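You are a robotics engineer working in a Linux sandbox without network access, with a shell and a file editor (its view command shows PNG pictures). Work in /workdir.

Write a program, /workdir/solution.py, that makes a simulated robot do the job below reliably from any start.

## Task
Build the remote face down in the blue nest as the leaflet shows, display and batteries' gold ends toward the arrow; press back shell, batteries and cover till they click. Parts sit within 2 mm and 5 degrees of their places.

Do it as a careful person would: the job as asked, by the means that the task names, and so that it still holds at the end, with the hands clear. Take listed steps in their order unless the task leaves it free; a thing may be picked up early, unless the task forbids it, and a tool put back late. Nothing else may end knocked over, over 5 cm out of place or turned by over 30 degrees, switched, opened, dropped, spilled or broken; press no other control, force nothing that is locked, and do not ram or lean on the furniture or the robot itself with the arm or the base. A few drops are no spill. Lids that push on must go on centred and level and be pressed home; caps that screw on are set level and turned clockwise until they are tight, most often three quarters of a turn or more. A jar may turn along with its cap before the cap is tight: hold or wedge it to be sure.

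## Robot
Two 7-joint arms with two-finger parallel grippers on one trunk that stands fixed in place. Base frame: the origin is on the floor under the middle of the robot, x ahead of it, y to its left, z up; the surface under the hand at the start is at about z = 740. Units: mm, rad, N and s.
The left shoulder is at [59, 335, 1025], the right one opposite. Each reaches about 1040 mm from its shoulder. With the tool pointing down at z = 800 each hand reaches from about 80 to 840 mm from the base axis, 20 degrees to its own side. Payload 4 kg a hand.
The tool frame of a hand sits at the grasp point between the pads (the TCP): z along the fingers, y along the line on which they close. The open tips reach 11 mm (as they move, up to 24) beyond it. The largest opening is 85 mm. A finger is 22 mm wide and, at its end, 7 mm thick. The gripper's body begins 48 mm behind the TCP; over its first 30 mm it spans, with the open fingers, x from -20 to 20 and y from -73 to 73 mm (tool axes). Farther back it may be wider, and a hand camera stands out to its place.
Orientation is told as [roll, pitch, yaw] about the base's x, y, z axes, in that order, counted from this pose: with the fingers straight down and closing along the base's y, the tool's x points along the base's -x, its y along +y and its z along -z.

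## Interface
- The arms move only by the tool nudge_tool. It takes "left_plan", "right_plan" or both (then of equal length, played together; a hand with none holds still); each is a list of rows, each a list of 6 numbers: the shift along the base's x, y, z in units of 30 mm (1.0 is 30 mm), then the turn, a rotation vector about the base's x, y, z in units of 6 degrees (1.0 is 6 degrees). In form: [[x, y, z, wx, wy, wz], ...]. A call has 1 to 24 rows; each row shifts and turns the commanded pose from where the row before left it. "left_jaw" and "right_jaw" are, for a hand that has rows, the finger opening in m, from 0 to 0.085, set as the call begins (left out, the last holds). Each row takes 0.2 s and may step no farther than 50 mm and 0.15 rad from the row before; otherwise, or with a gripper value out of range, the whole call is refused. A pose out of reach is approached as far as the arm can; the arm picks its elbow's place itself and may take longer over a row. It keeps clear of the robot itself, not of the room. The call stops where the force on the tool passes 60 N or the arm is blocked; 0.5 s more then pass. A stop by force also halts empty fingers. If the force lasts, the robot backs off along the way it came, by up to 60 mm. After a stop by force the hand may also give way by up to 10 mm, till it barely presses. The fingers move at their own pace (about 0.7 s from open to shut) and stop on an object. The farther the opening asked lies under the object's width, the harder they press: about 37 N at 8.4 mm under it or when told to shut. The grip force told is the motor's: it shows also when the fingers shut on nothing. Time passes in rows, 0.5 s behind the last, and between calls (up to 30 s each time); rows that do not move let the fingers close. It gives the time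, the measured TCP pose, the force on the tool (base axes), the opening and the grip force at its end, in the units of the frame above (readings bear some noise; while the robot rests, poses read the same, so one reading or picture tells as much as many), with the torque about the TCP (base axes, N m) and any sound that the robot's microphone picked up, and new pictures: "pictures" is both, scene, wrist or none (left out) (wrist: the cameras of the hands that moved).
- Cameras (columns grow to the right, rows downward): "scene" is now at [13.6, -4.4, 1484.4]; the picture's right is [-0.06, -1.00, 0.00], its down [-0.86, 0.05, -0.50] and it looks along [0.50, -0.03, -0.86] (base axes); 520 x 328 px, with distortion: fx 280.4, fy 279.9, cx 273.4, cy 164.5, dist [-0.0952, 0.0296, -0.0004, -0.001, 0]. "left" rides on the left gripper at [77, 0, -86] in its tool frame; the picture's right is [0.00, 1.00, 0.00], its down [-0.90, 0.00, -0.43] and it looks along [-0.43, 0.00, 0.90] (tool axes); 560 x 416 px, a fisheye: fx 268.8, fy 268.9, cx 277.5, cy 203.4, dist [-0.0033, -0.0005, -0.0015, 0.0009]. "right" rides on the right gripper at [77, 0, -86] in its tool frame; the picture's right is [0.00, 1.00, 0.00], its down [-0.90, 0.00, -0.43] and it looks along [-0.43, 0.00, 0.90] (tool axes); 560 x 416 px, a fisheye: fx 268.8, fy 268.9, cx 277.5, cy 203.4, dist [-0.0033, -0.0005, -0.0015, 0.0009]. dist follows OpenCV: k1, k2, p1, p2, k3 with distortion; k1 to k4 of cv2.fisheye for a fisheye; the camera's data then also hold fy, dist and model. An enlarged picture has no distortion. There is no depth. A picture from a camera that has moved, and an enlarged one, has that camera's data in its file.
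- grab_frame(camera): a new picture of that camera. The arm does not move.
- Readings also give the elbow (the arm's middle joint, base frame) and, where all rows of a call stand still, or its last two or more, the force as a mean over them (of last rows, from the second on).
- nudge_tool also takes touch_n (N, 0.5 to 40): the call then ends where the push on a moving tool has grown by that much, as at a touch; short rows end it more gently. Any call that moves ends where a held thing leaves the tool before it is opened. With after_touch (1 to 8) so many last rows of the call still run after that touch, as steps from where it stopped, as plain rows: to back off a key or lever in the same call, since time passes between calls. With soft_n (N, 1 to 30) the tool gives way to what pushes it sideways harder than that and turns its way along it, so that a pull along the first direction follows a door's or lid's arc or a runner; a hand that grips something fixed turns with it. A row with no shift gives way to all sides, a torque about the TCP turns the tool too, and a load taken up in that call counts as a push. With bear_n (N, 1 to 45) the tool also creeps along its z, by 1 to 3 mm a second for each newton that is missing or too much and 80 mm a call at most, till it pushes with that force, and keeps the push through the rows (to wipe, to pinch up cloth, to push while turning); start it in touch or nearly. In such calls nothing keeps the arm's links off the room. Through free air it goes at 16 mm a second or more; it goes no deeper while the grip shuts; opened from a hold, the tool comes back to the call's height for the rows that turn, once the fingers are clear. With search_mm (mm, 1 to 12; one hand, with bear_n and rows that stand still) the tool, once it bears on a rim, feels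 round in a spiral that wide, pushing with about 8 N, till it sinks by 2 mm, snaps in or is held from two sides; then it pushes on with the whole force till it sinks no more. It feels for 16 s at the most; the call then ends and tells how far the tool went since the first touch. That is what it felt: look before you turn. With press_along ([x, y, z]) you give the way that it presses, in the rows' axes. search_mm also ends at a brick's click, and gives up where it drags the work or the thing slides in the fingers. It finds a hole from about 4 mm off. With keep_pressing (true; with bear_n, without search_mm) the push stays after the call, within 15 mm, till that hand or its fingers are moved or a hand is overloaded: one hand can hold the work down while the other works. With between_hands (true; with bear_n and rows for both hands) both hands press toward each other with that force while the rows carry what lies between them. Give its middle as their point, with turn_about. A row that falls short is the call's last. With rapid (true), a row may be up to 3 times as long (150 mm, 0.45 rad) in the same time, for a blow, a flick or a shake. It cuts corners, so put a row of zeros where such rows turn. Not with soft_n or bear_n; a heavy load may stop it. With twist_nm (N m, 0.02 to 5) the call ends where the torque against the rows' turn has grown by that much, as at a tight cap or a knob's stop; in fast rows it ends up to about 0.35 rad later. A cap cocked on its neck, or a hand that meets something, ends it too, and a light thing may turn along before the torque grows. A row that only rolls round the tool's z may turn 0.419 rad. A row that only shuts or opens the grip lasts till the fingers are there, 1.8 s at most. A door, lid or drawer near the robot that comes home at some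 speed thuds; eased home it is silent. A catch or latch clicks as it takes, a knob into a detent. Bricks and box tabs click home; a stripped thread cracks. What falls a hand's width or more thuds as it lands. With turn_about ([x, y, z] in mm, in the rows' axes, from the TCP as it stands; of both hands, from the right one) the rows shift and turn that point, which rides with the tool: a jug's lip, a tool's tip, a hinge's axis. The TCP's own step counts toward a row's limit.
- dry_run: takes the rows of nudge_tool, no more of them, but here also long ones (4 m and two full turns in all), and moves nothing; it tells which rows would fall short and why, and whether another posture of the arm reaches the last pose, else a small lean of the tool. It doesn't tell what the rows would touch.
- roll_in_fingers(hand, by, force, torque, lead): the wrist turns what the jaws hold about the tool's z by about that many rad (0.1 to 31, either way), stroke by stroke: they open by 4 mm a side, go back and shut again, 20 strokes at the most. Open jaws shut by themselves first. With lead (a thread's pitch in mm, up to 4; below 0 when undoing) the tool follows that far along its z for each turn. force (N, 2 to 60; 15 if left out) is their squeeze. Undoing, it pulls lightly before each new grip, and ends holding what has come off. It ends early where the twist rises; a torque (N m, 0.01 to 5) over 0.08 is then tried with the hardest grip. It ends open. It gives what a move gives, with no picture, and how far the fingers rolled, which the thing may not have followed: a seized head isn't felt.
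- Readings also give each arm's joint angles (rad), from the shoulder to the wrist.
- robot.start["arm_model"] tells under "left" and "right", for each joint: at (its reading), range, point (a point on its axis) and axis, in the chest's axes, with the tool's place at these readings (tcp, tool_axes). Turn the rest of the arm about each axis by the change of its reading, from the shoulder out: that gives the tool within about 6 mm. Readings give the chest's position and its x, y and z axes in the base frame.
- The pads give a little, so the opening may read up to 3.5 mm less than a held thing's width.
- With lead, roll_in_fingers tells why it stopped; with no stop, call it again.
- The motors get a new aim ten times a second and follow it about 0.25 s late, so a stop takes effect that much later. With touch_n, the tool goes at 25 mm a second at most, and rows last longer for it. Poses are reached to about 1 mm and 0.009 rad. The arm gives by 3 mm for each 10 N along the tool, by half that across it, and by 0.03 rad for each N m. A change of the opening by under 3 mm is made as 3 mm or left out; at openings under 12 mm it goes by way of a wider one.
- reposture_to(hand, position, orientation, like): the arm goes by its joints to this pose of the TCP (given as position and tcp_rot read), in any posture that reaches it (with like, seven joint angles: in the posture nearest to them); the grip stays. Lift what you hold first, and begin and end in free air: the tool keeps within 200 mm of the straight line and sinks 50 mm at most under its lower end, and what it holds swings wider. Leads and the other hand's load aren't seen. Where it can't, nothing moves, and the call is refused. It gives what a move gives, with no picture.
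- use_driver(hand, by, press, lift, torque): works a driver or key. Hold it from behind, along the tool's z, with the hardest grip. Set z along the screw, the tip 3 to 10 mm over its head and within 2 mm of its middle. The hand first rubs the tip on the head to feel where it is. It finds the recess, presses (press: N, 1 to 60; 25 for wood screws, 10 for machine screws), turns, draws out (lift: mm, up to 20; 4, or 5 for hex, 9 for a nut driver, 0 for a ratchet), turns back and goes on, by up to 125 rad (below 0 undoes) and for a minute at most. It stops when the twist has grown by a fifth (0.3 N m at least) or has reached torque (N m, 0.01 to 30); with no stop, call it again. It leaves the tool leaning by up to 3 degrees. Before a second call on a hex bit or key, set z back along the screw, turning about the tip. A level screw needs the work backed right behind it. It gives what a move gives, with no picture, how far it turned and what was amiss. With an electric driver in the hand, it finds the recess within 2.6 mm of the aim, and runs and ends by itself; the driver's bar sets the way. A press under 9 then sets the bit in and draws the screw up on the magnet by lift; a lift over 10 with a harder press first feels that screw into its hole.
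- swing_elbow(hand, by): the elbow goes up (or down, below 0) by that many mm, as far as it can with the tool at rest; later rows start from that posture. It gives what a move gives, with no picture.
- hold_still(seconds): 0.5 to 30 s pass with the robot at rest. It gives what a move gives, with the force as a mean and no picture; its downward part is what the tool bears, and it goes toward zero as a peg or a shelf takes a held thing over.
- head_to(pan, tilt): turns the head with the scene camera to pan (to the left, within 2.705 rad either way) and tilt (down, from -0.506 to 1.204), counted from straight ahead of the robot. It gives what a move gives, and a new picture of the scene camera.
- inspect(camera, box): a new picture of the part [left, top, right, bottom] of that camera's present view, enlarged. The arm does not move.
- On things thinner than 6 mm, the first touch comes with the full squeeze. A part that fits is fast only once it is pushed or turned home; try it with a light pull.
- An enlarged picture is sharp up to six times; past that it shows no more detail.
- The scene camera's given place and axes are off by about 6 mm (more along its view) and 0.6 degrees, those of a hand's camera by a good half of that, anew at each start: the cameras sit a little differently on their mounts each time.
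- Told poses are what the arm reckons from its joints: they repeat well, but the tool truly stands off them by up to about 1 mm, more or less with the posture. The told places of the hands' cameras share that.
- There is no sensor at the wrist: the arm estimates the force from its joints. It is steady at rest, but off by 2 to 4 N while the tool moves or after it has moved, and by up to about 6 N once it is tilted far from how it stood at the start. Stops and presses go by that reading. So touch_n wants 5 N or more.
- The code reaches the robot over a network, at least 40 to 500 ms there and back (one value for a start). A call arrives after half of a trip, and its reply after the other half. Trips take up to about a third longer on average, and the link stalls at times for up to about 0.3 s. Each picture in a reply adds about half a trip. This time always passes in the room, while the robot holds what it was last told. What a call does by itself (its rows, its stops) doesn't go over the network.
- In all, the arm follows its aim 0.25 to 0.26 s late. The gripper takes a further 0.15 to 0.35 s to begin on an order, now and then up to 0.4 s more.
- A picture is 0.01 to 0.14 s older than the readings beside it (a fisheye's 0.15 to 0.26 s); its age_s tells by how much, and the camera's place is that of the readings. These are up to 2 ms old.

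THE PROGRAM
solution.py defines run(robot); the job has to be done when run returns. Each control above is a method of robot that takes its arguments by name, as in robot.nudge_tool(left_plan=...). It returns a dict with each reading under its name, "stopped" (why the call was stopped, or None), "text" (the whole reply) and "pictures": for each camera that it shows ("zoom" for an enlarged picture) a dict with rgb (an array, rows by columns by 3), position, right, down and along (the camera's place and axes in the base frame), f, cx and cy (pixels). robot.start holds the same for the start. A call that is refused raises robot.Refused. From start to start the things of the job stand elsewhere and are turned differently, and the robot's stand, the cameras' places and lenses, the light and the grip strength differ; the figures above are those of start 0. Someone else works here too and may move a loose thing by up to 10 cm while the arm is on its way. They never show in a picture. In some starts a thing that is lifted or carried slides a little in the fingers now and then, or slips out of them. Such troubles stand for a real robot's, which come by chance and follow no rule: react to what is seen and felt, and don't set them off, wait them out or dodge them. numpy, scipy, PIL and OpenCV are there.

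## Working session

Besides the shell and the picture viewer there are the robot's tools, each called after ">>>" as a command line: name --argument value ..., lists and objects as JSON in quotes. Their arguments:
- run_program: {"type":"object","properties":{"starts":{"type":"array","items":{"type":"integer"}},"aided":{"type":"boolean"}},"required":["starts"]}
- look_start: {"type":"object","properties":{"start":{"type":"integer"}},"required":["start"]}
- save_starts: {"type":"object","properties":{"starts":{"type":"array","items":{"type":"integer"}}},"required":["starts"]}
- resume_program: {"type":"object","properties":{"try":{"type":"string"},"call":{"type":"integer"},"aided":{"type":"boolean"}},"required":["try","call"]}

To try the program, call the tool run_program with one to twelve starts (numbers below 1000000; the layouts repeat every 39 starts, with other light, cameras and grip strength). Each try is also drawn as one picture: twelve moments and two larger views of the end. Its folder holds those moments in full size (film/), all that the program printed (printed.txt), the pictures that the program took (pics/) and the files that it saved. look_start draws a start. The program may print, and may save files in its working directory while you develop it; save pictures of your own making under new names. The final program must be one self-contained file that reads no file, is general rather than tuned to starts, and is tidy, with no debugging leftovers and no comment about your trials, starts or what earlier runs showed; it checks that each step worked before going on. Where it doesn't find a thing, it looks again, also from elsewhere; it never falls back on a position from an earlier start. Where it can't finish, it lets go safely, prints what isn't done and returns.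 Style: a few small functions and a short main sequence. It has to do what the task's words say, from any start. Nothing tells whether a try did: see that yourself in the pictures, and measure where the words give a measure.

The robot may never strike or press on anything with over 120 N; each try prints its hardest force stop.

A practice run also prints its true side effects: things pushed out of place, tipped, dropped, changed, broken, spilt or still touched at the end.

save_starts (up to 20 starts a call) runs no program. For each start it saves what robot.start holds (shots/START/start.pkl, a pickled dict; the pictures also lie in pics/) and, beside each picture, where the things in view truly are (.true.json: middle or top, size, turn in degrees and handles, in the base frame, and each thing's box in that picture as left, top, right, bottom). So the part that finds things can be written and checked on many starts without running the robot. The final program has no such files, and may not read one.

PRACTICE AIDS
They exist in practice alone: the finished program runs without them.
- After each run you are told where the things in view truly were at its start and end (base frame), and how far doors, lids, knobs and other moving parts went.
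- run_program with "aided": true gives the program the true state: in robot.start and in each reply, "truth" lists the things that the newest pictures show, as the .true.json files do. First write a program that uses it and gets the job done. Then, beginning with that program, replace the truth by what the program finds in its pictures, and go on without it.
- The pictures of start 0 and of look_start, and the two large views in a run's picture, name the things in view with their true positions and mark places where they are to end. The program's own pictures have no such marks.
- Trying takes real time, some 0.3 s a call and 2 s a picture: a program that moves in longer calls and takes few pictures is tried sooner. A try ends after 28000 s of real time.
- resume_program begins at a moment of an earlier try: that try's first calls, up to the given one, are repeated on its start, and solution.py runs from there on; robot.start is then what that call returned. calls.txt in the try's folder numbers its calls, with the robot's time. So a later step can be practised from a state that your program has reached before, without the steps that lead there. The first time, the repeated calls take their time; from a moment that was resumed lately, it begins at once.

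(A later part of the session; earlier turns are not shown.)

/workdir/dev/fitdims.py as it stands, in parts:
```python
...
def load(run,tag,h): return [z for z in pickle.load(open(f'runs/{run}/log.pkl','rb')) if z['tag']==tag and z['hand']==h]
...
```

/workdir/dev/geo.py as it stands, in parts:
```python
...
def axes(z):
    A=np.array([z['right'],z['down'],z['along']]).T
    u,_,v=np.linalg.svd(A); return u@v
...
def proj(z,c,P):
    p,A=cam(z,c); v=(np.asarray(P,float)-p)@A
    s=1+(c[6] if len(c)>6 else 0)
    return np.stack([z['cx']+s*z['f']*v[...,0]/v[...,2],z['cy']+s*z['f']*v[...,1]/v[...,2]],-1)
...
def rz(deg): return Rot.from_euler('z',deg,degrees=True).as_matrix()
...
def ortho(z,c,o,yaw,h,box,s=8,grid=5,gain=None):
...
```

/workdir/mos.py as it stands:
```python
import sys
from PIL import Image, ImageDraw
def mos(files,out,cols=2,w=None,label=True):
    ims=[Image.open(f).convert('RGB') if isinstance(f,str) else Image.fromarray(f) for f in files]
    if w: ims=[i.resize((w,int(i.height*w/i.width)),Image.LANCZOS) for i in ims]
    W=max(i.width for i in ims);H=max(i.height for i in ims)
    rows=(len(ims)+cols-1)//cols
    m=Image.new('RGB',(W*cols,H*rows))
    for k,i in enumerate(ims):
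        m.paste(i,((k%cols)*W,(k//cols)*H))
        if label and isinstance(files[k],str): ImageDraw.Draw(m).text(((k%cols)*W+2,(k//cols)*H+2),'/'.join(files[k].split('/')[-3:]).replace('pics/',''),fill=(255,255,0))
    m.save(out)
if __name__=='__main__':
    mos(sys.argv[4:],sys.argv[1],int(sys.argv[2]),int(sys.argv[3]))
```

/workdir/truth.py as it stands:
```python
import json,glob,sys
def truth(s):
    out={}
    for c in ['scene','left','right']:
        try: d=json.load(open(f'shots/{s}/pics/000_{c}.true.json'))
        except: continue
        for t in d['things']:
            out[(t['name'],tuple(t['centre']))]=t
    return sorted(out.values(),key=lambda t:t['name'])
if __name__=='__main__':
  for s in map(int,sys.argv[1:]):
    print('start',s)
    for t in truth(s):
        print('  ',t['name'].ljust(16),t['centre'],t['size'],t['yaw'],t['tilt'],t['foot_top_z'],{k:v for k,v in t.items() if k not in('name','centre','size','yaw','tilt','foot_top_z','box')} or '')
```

>>> run_program --starts '[39,40,41,42,43,45,46,47,48,49,50,51]' --aided true

```text
start 39: the program ran to its end; ended at 23 s after 21 calls; force stops 0; side effects: none; picture: runs/021_start39/film.png
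truly, at the start (base frame, mm): front shell middle [703.0, 242.0, 757.0], turned 122.0 degrees; rubber keypad middle [466.0, 88.0, 743.0], turned 180.0 degrees; display middle [725.0, 275.0, 754.0], turned -90.0 degrees; circuit board middle [653.0, 429.0, 750.0], turned -125.0 degrees; infrared window middle [676.0, -205.0, 749.0], turned -86.0 degrees; back shell middle [674.0, -80.0, 753.0], turned -85.0 degrees; small battery middle [627.0, -156.0, 757.0], turned -90.0 degrees; small battery middle [627.0, -231.0, 757.0], turned -90.0 degrees; battery cover middle [702.0, -355.0, 743.0], turned 117.0 degrees
truly, at the end (base frame, mm): front shell middle [703.0, 242.0, 757.0], turned 122.0 degrees; rubber keypad middle [466.0, 88.0, 743.0], turned 180.0 degrees; display middle [725.0, 275.0, 754.0], turned -90.0 degrees; circuit board middle [653.0, 429.0, 750.0], turned -125.0 degrees; infrared window middle [676.0, -205.0, 749.0], turned -86.0 degrees; back shell middle [674.0, -80.0, 753.0], turned -85.0 degrees; small battery middle [627.0, -156.0, 757.0], turned -90.0 degrees; small battery middle [627.0, -231.0, 757.0], turned -90.0 degrees; battery cover middle [702.0, -355.0, 743.0], turned 117.0 degrees
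nest [669.14  55.78 750.  ] [1014  160]

start 40: the program ran to its end; ended at 27 s after 21 calls; force stops 0; side effects: none; picture: runs/021_start40/film.png
truly, at the start (base frame, mm): front shell middle [598.0, 213.0, 756.0], turned -88.0 degrees; rubber keypad middle [619.0, 80.0, 755.0], turned -144.0 degrees; display middle [675.0, 276.0, 754.0], turned -89.0 degrees; circuit board middle [496.0, 43.0, 746.0], turned 12.0 degrees; infrared window middle [640.0, -235.0, 749.0], turned -99.0 degrees; back shell middle [625.0, -75.0, 753.0], turned -90.0 degrees; small battery middle [577.0, -156.0, 757.0], turned -90.0 degrees; small battery middle [577.0, -231.0, 757.0], turned -90.0 degrees; battery cover middle [743.0, -228.0, 746.0], turned -15.0 degrees; leaflet middle [879.0, 194.0, 873.0], turned -91.0 degrees
truly, at the end (base frame, mm): front shell middle [598.0, 213.0, 756.0], turned -88.0 degrees; rubber keypad middle [619.0, 80.0, 755.0], turned -144.0 degrees; display middle [675.0, 276.0, 754.0], turned -89.0 degrees; circuit board middle [496.0, 43.0, 746.0], turned 12.0 degrees; infrared window middle [640.0, -235.0, 749.0], turned -99.0 degrees; back shell middle [625.0, -75.0, 753.0], turned -90.0 degrees; small battery middle [577.0, -156.0, 757.0], turned -90.0 degrees; small battery middle [577.0, -231.0, 757.0], turned -90.0 degrees; battery cover middle [743.0, -228.0, 746.0], turned -15.0 degrees
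nest [616.31  51.31 750.  ] [1282  389   24]

start 41: the program ran to its end; ended at 26 s after 21 calls; force stops 0; side effects: none; picture: runs/021_start41/film.png
truly, at the start (base frame, mm): front shell middle [478.0, 120.0, 744.0], turned -163.0 degrees; rubber keypad middle [678.0, 401.0, 743.0], turned -81.0 degrees; display middle [674.0, 221.0, 754.0], turned -84.0 degrees; circuit board middle [662.0, 87.0, 751.0], turned -88.0 degrees; infrared window middle [697.0, -254.0, 749.0], turned -82.0 degrees; back shell middle [469.0, -110.0, 751.0], turned -82.0 degrees; small battery middle [577.0, -206.0, 757.0], turned -90.0 degrees; small battery middle [577.0, -281.0, 757.0], turned -90.0 degrees; battery cover middle [475.0, -338.0, 743.0], turned -136.0 degrees; leaflet middle [865.0, 54.0, 873.0], turned -88.0 degrees
truly, at the end (base frame, mm): front shell middle [478.0, 120.0, 744.0], turned -163.0 degrees; rubber keypad middle [678.0, 401.0, 743.0], turned -81.0 degrees; display middle [674.0, 221.0, 754.0], turned -84.0 degrees; circuit board middle [662.0, 87.0, 751.0], turned -88.0 degrees; infrared window middle [697.0, -254.0, 749.0], turned -82.0 degrees; back shell middle [469.0, -110.0, 751.0], turned -82.0 degrees; small battery middle [577.0, -206.0, 757.0], turned -90.0 degrees; small battery middle [577.0, -281.0, 757.0], turned -90.0 degrees; battery cover middle [475.0, -338.0, 743.0], turned -136.0 degrees
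nest [619.66   8.49 750.  ] [1117  224]

start 42: the program ran to its end; ended at 25 s after 21 calls; force stops 0; side effects: none; picture: runs/021_start42/film.png
truly, at the start (base frame, mm): front shell middle [582.0, 267.0, 756.0], turned -143.0 degrees; rubber keypad middle [475.0, 235.0, 743.0], turned -7.0 degrees; display middle [679.0, 325.0, 754.0], turned -86.0 degrees; circuit board middle [551.0, 433.0, 750.0], turned 131.0 degrees; infrared window middle [609.0, -139.0, 749.0], turned -92.0 degrees; back shell middle [496.0, 35.0, 751.0], turned -107.0 degrees; small battery middle [577.0, -106.0, 757.0], turned -90.0 degrees; small battery middle [577.0, -181.0, 757.0], turned -90.0 degrees; battery cover middle [525.0, -273.0, 743.0], turned 173.0 degrees; leaflet middle [865.0, 102.0, 873.0], turned -88.0 degrees
truly, at the end (base frame, mm): front shell middle [582.0, 267.0, 756.0], turned -143.0 degrees; rubber keypad middle [475.0, 235.0, 743.0], turned -7.0 degrees; display middle [679.0, 325.0, 754.0], turned -86.0 degrees; circuit board middle [551.0, 433.0, 750.0], turned 131.0 degrees; infrared window middle [609.0, -139.0, 749.0], turned -92.0 degrees; back shell middle [496.0, 35.0, 751.0], turned -107.0 degrees; small battery middle [577.0, -106.0, 757.0], turned -90.0 degrees; small battery middle [577.0, -181.0, 757.0], turned -90.0 degrees; battery cover middle [525.0, -273.0, 743.0], turned 173.0 degrees
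nest [617.17 109.72 750.  ] [1288  250]

start 43: the program ran to its end; ended at 27 s after 21 calls; force stops 0; side effects: none; picture: runs/021_start43/film.png
truly, at the start (base frame, mm): front shell middle [659.0, 171.0, 756.0], turned -108.0 degrees; rubber keypad middle [524.0, 368.0, 746.0], turned 101.0 degrees; display middle [674.0, 275.0, 754.0], turned -97.0 degrees; circuit board middle [640.0, 449.0, 749.0], turned 135.0 degrees; infrared window middle [639.0, -222.0, 749.0], turned -82.0 degrees; back shell middle [529.0, -24.0, 751.0], turned 49.0 degrees; small battery middle [577.0, -156.0, 757.0], turned -90.0 degrees; small battery middle [577.0, -231.0, 757.0], turned -90.0 degrees; battery cover middle [501.0, -231.0, 743.0], turned 7.0 degrees
truly, at the end (base frame, mm): front shell middle [659.0, 171.0, 756.0], turned -108.0 degrees; rubber keypad middle [524.0, 368.0, 746.0], turned 101.0 degrees; display middle [674.0, 275.0, 754.0], turned -97.0 degrees; circuit board middle [640.0, 449.0, 749.0], turned 135.0 degrees; infrared window middle [639.0, -222.0, 749.0], turned -82.0 degrees; back shell middle [529.0, -24.0, 751.0], turned 49.0 degrees; small battery middle [577.0, -156.0, 757.0], turned -90.0 degrees; small battery middle [577.0, -231.0, 757.0], turned -90.0 degrees; battery cover middle [501.0, -231.0, 743.0], turned 7.0 degrees
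nest [604.13  72.68 750.  ] [1861  358   46]

start 45: the program ran to its end; ended at 32 s after 21 calls; force stops 0; side effects: none; picture: runs/021_start45/film.png
truly, at the start (base frame, mm): front shell middle [667.0, 78.0, 756.0], turned -9.0 degrees; rubber keypad middle [769.0, 420.0, 743.0], turned -71.0 degrees; display middle [726.0, 223.0, 754.0], turned -102.0 degrees; circuit board middle [464.0, 195.0, 746.0], turned -2.0 degrees; back shell middle [506.0, -17.0, 749.0], turned 141.0 degrees; small battery middle [627.0, -206.0, 757.0], turned -90.0 degrees; small battery middle [627.0, -281.0, 757.0], turned -90.0 degrees; battery cover middle [686.0, -135.0, 747.0], turned -112.0 degrees
truly, at the end (base frame, mm): front shell middle [667.0, 78.0, 756.0], turned -9.0 degrees; rubber keypad middle [769.0, 420.0, 743.0], turned -71.0 degrees; display middle [726.0, 223.0, 754.0], turned -102.0 degrees; circuit board middle [464.0, 195.0, 746.0], turned -2.0 degrees; infrared window middle [678.0, -255.0, 749.0], turned -73.0 degrees; back shell middle [506.0, -17.0, 749.0], turned 141.0 degrees; small battery middle [627.0, -206.0, 757.0], turned -90.0 degrees; small battery middle [627.0, -281.0, 757.0], turned -90.0 degrees; battery cover middle [686.0, -135.0, 747.0], turned -112.0 degrees
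nest [666.07   5.9  750.  ] [923 198]

start 46: the program ran to its end; ended at 23 s after 21 calls; force stops 0; side effects: none; picture: runs/021_start46/film.png
truly, at the start (base frame, mm): front shell middle [657.0, 246.0, 756.0], turned 174.0 degrees; rubber keypad middle [639.0, -13.0, 747.0], turned -95.0 degrees; display middle [675.0, 275.0, 754.0], turned -90.0 degrees; circuit board middle [688.0, 465.0, 746.0], turned 60.0 degrees; infrared window middle [691.0, -239.0, 749.0], turned -60.0 degrees; back shell middle [410.0, -185.0, 749.0], turned 173.0 degrees; small battery middle [577.0, -156.0, 757.0], turned -90.0 degrees; small battery middle [577.0, -231.0, 757.0], turned -90.0 degrees; battery cover middle [460.0, 72.0, 743.0], turned 9.0 degrees; leaflet middle [884.0, -67.0, 873.0], turned -103.0 degrees
truly, at the end (base frame, mm): front shell middle [657.0, 246.0, 756.0], turned 174.0 degrees; rubber keypad middle [639.0, -13.0, 747.0], turned -95.0 degrees; display middle [675.0, 275.0, 754.0], turned -90.0 degrees; circuit board middle [688.0, 465.0, 746.0], turned 60.0 degrees; infrared window middle [691.0, -239.0, 749.0], turned -60.0 degrees; back shell middle [410.0, -185.0, 749.0], turned 173.0 degrees; small battery middle [577.0, -156.0, 757.0], turned -90.0 degrees; small battery middle [577.0, -231.0, 757.0], turned -90.0 degrees; battery cover middle [460.0, 72.0, 743.0], turned 9.0 degrees
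nest [621.47  75.83 750.  ] [1531  289   21]

start 47: the program ran to its end; ended at 23 s after 21 calls; force stops 0; side effects: none; picture: runs/021_start47/film.png
truly, at the start (base frame, mm): front shell middle [625.0, 195.0, 756.0], turned -90.0 degrees; rubber keypad middle [412.0, 161.0, 743.0], turned -94.0 degrees; display middle [675.0, 276.0, 757.0], turned -90.0 degrees; circuit board middle [642.0, 306.0, 755.0], turned 90.0 degrees; infrared window middle [624.0, -214.0, 749.0], turned -104.0 degrees; back shell middle [568.0, -58.0, 753.0], turned 79.0 degrees; small battery middle [577.0, -156.0, 757.0], turned -90.0 degrees; small battery middle [577.0, -231.0, 757.0], turned -90.0 degrees; battery cover middle [787.0, -265.0, 743.0], turned 73.0 degrees; leaflet middle [879.0, 190.0, 873.0], turned -100.0 degrees
truly, at the end (base frame, mm): front shell middle [625.0, 195.0, 756.0], turned -90.0 degrees; rubber keypad middle [412.0, 161.0, 743.0], turned -94.0 degrees; display middle [675.0, 276.0, 757.0], turned -90.0 degrees; circuit board middle [642.0, 306.0, 755.0], turned 90.0 degrees; infrared window middle [624.0, -214.0, 749.0], turned -104.0 degrees; back shell middle [568.0, -58.0, 753.0], turned 79.0 degrees; small battery middle [577.0, -156.0, 757.0], turned -90.0 degrees; small battery middle [577.0, -231.0, 757.0], turned -90.0 degrees; battery cover middle [787.0, -265.0, 743.0], turned 73.0 degrees
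nest [625.3   69.16 750.  ] [1468  265   34]

start 48: the program ran to its end; ended at 30 s after 21 calls; force stops 0; side effects: none; picture: runs/021_start48/film.png
truly, at the start (base frame, mm): front shell middle [655.0, 141.0, 756.0], turned -105.0 degrees; rubber keypad middle [582.0, 422.0, 743.0], turned 83.0 degrees; display middle [650.0, 220.0, 752.0], turned -88.0 degrees; circuit board middle [730.0, 272.0, 750.0], turned -88.0 degrees; infrared window middle [628.0, -251.0, 749.0], turned -121.0 degrees; back shell middle [463.0, -121.0, 751.0], turned 64.0 degrees; small battery middle [577.0, -206.0, 757.0], turned -90.0 degrees; small battery middle [577.0, -281.0, 757.0], turned -90.0 degrees; battery cover middle [717.0, -103.0, 746.0], turned 40.0 degrees
truly, at the end (base frame, mm): front shell middle [655.0, 141.0, 756.0], turned -105.0 degrees; rubber keypad middle [582.0, 422.0, 743.0], turned 83.0 degrees; display middle [650.0, 220.0, 752.0], turned -88.0 degrees; circuit board middle [730.0, 272.0, 750.0], turned -88.0 degrees; infrared window middle [628.0, -251.0, 749.0], turned -121.0 degrees; back shell middle [463.0, -121.0, 751.0], turned 64.0 degrees; small battery middle [577.0, -206.0, 757.0], turned -90.0 degrees; small battery middle [577.0, -281.0, 757.0], turned -90.0 degrees; battery cover middle [717.0, -103.0, 746.0], turned 40.0 degrees
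nest [606.1   20.88 750.  ] [1330  240   15]

start 49: the program ran to its end; ended at 26 s after 21 calls; force stops 0; side effects: none; picture: runs/021_start49/film.png
truly, at the start (base frame, mm): front shell middle [741.0, 147.0, 756.0], turned 167.0 degrees; rubber keypad middle [523.0, 0.0, 743.0], turned -172.0 degrees; display middle [725.0, 275.0, 754.0], turned -90.0 degrees; circuit board middle [640.0, 329.0, 758.0], turned 21.0 degrees; infrared window middle [691.0, -213.0, 749.0], turned -99.0 degrees; back shell middle [710.0, -23.0, 754.0], turned 84.0 degrees; small battery middle [627.0, -156.0, 757.0], turned -90.0 degrees; small battery middle [627.0, -231.0, 757.0], turned -90.0 degrees; battery cover middle [697.0, -134.0, 753.0], turned -179.0 degrees
truly, at the end (base frame, mm): front shell middle [741.0, 147.0, 756.0], turned 167.0 degrees; rubber keypad middle [523.0, 0.0, 743.0], turned -172.0 degrees; display middle [725.0, 275.0, 754.0], turned -90.0 degrees; circuit board middle [640.0, 329.0, 758.0], turned 21.0 degrees; infrared window middle [691.0, -213.0, 749.0], turned -99.0 degrees; back shell middle [710.0, -23.0, 754.0], turned 84.0 degrees; small battery middle [627.0, -156.0, 757.0], turned -90.0 degrees; small battery middle [627.0, -231.0, 757.0], turned -90.0 degrees; battery cover middle [697.0, -134.0, 753.0], turned -179.0 degrees
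nest [669.45  57.98 750.  ] [1093  212   22]

start 50: the program ran to its end; ended at 32 s after 21 calls; force stops 0; side effects: none; picture: runs/021_start50/film.png
truly, at the start (base frame, mm): front shell middle [422.0, 64.0, 744.0], turned -56.0 degrees; rubber keypad middle [534.0, 259.0, 750.0], turned -180.0 degrees; display middle [675.0, 275.0, 754.0], turned -90.0 degrees; circuit board middle [668.0, 295.0, 759.0], turned 39.0 degrees; infrared window middle [640.0, -240.0, 749.0], turned -87.0 degrees; back shell middle [538.0, -74.0, 753.0], turned 67.0 degrees; small battery middle [577.0, -156.0, 757.0], turned -90.0 degrees; small battery middle [577.0, -231.0, 757.0], turned -90.0 degrees; battery cover middle [642.0, 57.0, 755.0], turned -29.0 degrees
truly, at the end (base frame, mm): front shell middle [422.0, 64.0, 744.0], turned -56.0 degrees; rubber keypad middle [534.0, 259.0, 750.0], turned -180.0 degrees; display middle [675.0, 275.0, 754.0], turned -90.0 degrees; circuit board middle [668.0, 295.0, 759.0], turned 39.0 degrees; infrared window middle [640.0, -240.0, 749.0], turned -87.0 degrees; back shell middle [538.0, -74.0, 753.0], turned 67.0 degrees; small battery middle [577.0, -156.0, 757.0], turned -90.0 degrees; small battery middle [577.0, -231.0, 757.0], turned -90.0 degrees; battery cover middle [642.0, 57.0, 755.0], turned -29.0 degrees
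nest [602.5   66.82 750.  ] [1550  366   43]

start 51: the program ran to its end; ended at 25 s after 21 calls; force stops 0; side effects: none; picture: runs/021_start51/film.png
truly, at the start (base frame, mm): front shell middle [672.0, -118.0, 755.0], turned 25.0 degrees; rubber keypad middle [609.0, 113.0, 751.0], turned -98.0 degrees; display middle [675.0, 275.0, 754.0], turned -90.0 degrees; circuit board middle [573.0, 381.0, 755.0], turned 105.0 degrees; infrared window middle [631.0, -245.0, 749.0], turned -117.0 degrees; back shell middle [491.0, -75.0, 751.0], turned 92.0 degrees; small battery middle [577.0, -156.0, 757.0], turned -90.0 degrees; small battery middle [577.0, -231.0, 757.0], turned -90.0 degrees; battery cover middle [379.0, -199.0, 743.0], turned -86.0 degrees
truly, at the end (base frame, mm): front shell middle [672.0, -118.0, 755.0], turned 25.0 degrees; rubber keypad middle [609.0, 113.0, 751.0], turned -98.0 degrees; display middle [675.0, 275.0, 754.0], turned -90.0 degrees; circuit board middle [573.0, 381.0, 755.0], turned 105.0 degrees; infrared window middle [631.0, -245.0, 749.0], turned -117.0 degrees; back shell middle [491.0, -75.0, 751.0], turned 92.0 degrees; small battery middle [577.0, -156.0, 757.0], turned -90.0 degrees; small battery middle [577.0, -231.0, 757.0], turned -90.0 degrees; battery cover middle [379.0, -199.0, 743.0], turned -86.0 degrees
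nest [609.34  66.83 750.  ] [1024  189]
```

```bash
cd /workdir; cat > /tmp/o2.py <<'E'
import sys; sys.path.insert(0,'/workdir'); sys.path.insert(0,'/workdir/dev')
from truth import truth
from mos import mos
from geo import *
import glob
out=[]
for s in (41,50,48):
    T=truth(s%39); b=[t for t in T if t['name']=='small battery']
    b1=max(b,key=lambda t:t['centre'][1]); n=np.array(b1['centre'][:2])+[48,215.7]
    L=pickle.load(open(glob.glob(f'runs/02?_start{s}/log.pkl')[0],'rb'))
    for i,box in ((2,(-115,115,85,365)),(6,(-115,115,-365,-85))):
        im=ortho(L[i],np.zeros(6),n,0,752,box,2.3,10,gain=1)
        g=np.clip(im*(110/np.median(im)),0,255).astype(np.uint8); out.append(g)
mos(out[0::2]+out[1::2],'/tmp/m.png',3)
E
python /tmp/o2.py
```

```text
(no output)
```

View /tmp/m.png

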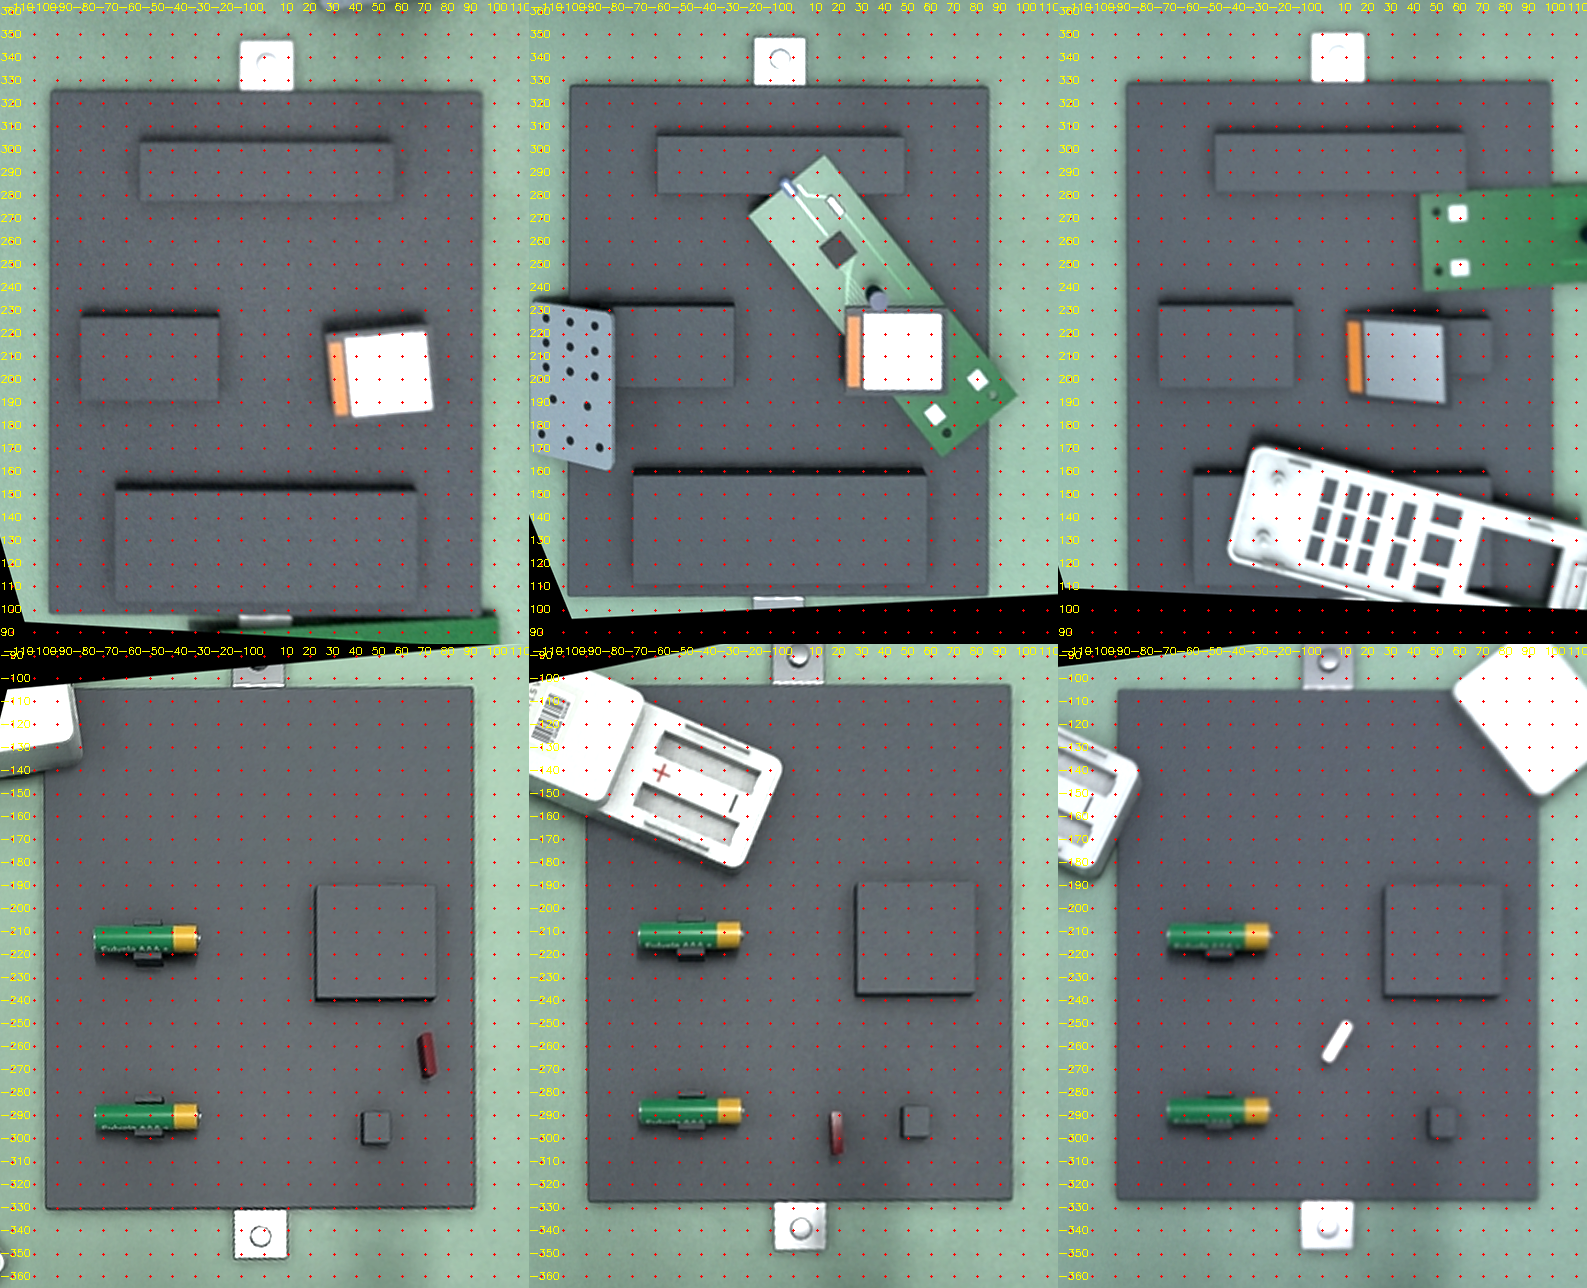

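```bash
cd /workdir
cat > /tmp/c.py <<'E'
import sys; sys.path.insert(0,'/workdir'); sys.path.insert(0,'/workdir/dev')
from geo import *
import glob
np.set_printoptions(suppress=True,linewidth=200,precision=2)
pts={'front shell':[('front',(-70,0,2)),('front',(22,0,2))],'back shell':[('back',(60,0,17)),('back',(0,0,17))],'battery cover':[('cover',(15,10,6))],'rubber keypad':[('key',(16,0,6))],
 'circuit board':[('pcb',(-30,0,1.2)),('pcb',(50,12,1.2))],'display':[('orange',(-17.5,0,4.5)),('silver',(3,0,4.5))],'small battery':[('gold',(17,0,10)),('bat',(-3,0,10))],'infrared window':[('ir',(0,0,8))]}
S={}; M=[]
for f in sorted(glob.glob('runs/02?_start*/log.pkl')):
    L=pickle.load(open(f,'rb'))
    for h in('left','right'):
        m=[np.r_[(np.array(z['position'])-z['H'][:3,3])@z['H'][:3,:3],(z['H'][:3,:3].T@axes(z))[:,2]] for z in L[1:] if z['hand']==h]
        M.append(np.mean(m,0))
    for z in L[1:]:
        im=cv2.GaussianBlur(z['rgb'].astype(np.float32),(0,0),1)+3; lg=np.log(im)
        ch=np.stack([lg[...,0]-lg[...,1],lg[...,2]-lg[...,1],lg.mean(2)],-1)
        tb=np.median(ch[:420].reshape(-1,3),0); S.setdefault('table',[]).append(tb)
        for t in z['truth']:
            if t['name'] not in pts or t['tilt']>3 and t['name']!='small battery': continue
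            for k,p in pts[t['name']]:
                P=rz(t['yaw']+90)@p+[*t['centre'][:2],t['foot_top_z'][0]]
                u,v=proj(z,np.zeros(6),P)
                if not(10<u<550 and 10<v<400): continue
                w=ch[int(v)-8:int(v)+9,int(u)-8:int(u)+9].reshape(-1,3)-tb
                if k in('orange','gold'): c=w[np.argsort(w[:,0]-w[:,1])[-15]]
                elif k=='ir': c=w[np.argsort(w[:,0])[-15]]
                elif k=='bat': c=w[np.argsort(w[:,0])[25]]
                else: c=np.median(w,0)
                S.setdefault(k,[]).append(c)
        b=[t for t in z['truth'] if t['name']=='small battery']
        for t in b[:1]:
            for k,d in (('tray',(-35,-20,-13)),('nest',(-35,215.7,-7))):
                u,v=proj(z,np.zeros(6),np.add(t['centre'],d))
                if 10<u<550 and 10<v<400: S.setdefault(k,[]).append(ch[int(v),int(u)]-tb)
print(np.mean(M,0).round(3),np.std(M,0))
for k,v in S.items(): print(k.ljust(7),len(v),*np.percentile(v,[2,15,50,85,98],axis=0).T)
E
python /tmp/c.py
```

```text
[-76.9   -0.01  86.01   0.43  -0.    -0.9 ] [0.34 0.12 0.32 0.   0.   0.  ]
table   112 [-0.23 -0.21 -0.19 -0.16 -0.12] [-0.13 -0.12 -0.1  -0.08 -0.07] [4.44 4.51 4.59 4.66 4.72]
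front   74 [0.12 0.14 0.15 0.16 0.16] [0.04 0.09 0.1  0.11 0.14] [-0.21  0.19  0.48  0.64  0.74]
orange  28 [0.52 0.54 0.6  0.62 0.63] [-0.53 -0.48 -0.43 -0.27 -0.24] [-0.35 -0.32  0.04  0.29  0.33]
silver  26 [0.12 0.13 0.14 0.18 0.21] [0.08 0.1  0.13 0.13 0.13] [0.3  0.35 0.54 0.99 1.04]
back    101 [0.13 0.15 0.16 0.16 0.18] [0.09 0.1  0.1  0.11 0.11] [0.27 0.48 0.6  0.68 0.89]
nest    54 [-0.27 -0.24 -0.19 -0.14 -0.13] [0.5  0.51 0.53 0.55 0.57] [-0.37 -0.3  -0.12 -0.05 -0.03]
gold    97 [0.37 0.38 0.4  0.41 0.42] [-0.98 -0.9  -0.82 -0.73 -0.63] [-0.59 -0.36 -0.12  0.05  0.1 ]
bat     109 [-1.03 -0.95 -0.84 -0.72 -0.64] [-0.34 -0.32 -0.29 -0.26 -0.23] [-1.07 -0.82 -0.62 -0.49 -0.43]
tray    56 [0.08 0.1  0.12 0.12 0.13] [0.14 0.15 0.16 0.17 0.17] [-0.68 -0.6  -0.31 -0.26 -0.22]
ir      40 [0.19 0.28 1.07 1.23 1.38] [0.09 0.12 0.28 0.34 0.4 ] [-1.74 -1.39 -1.01  0.41  0.93]
key     24 [0.08 0.08 0.09 0.1  0.1 ] [0.13 0.16 0.17 0.17 0.17] [-0.07  0.11  0.23  0.28  0.33]
pcb     51 [-0.79 -0.72 -0.53 -0.11  0.13] [-0.45 -0.4  -0.32 -0.1   0.12] [-0.9  -0.78 -0.58 -0.12  0.37]
cover   21 [0.13 0.15 0.16 0.16 0.17] [0.1  0.1  0.1  0.11 0.11] [0.22 0.51 0.59 0.65 0.8 ]
```

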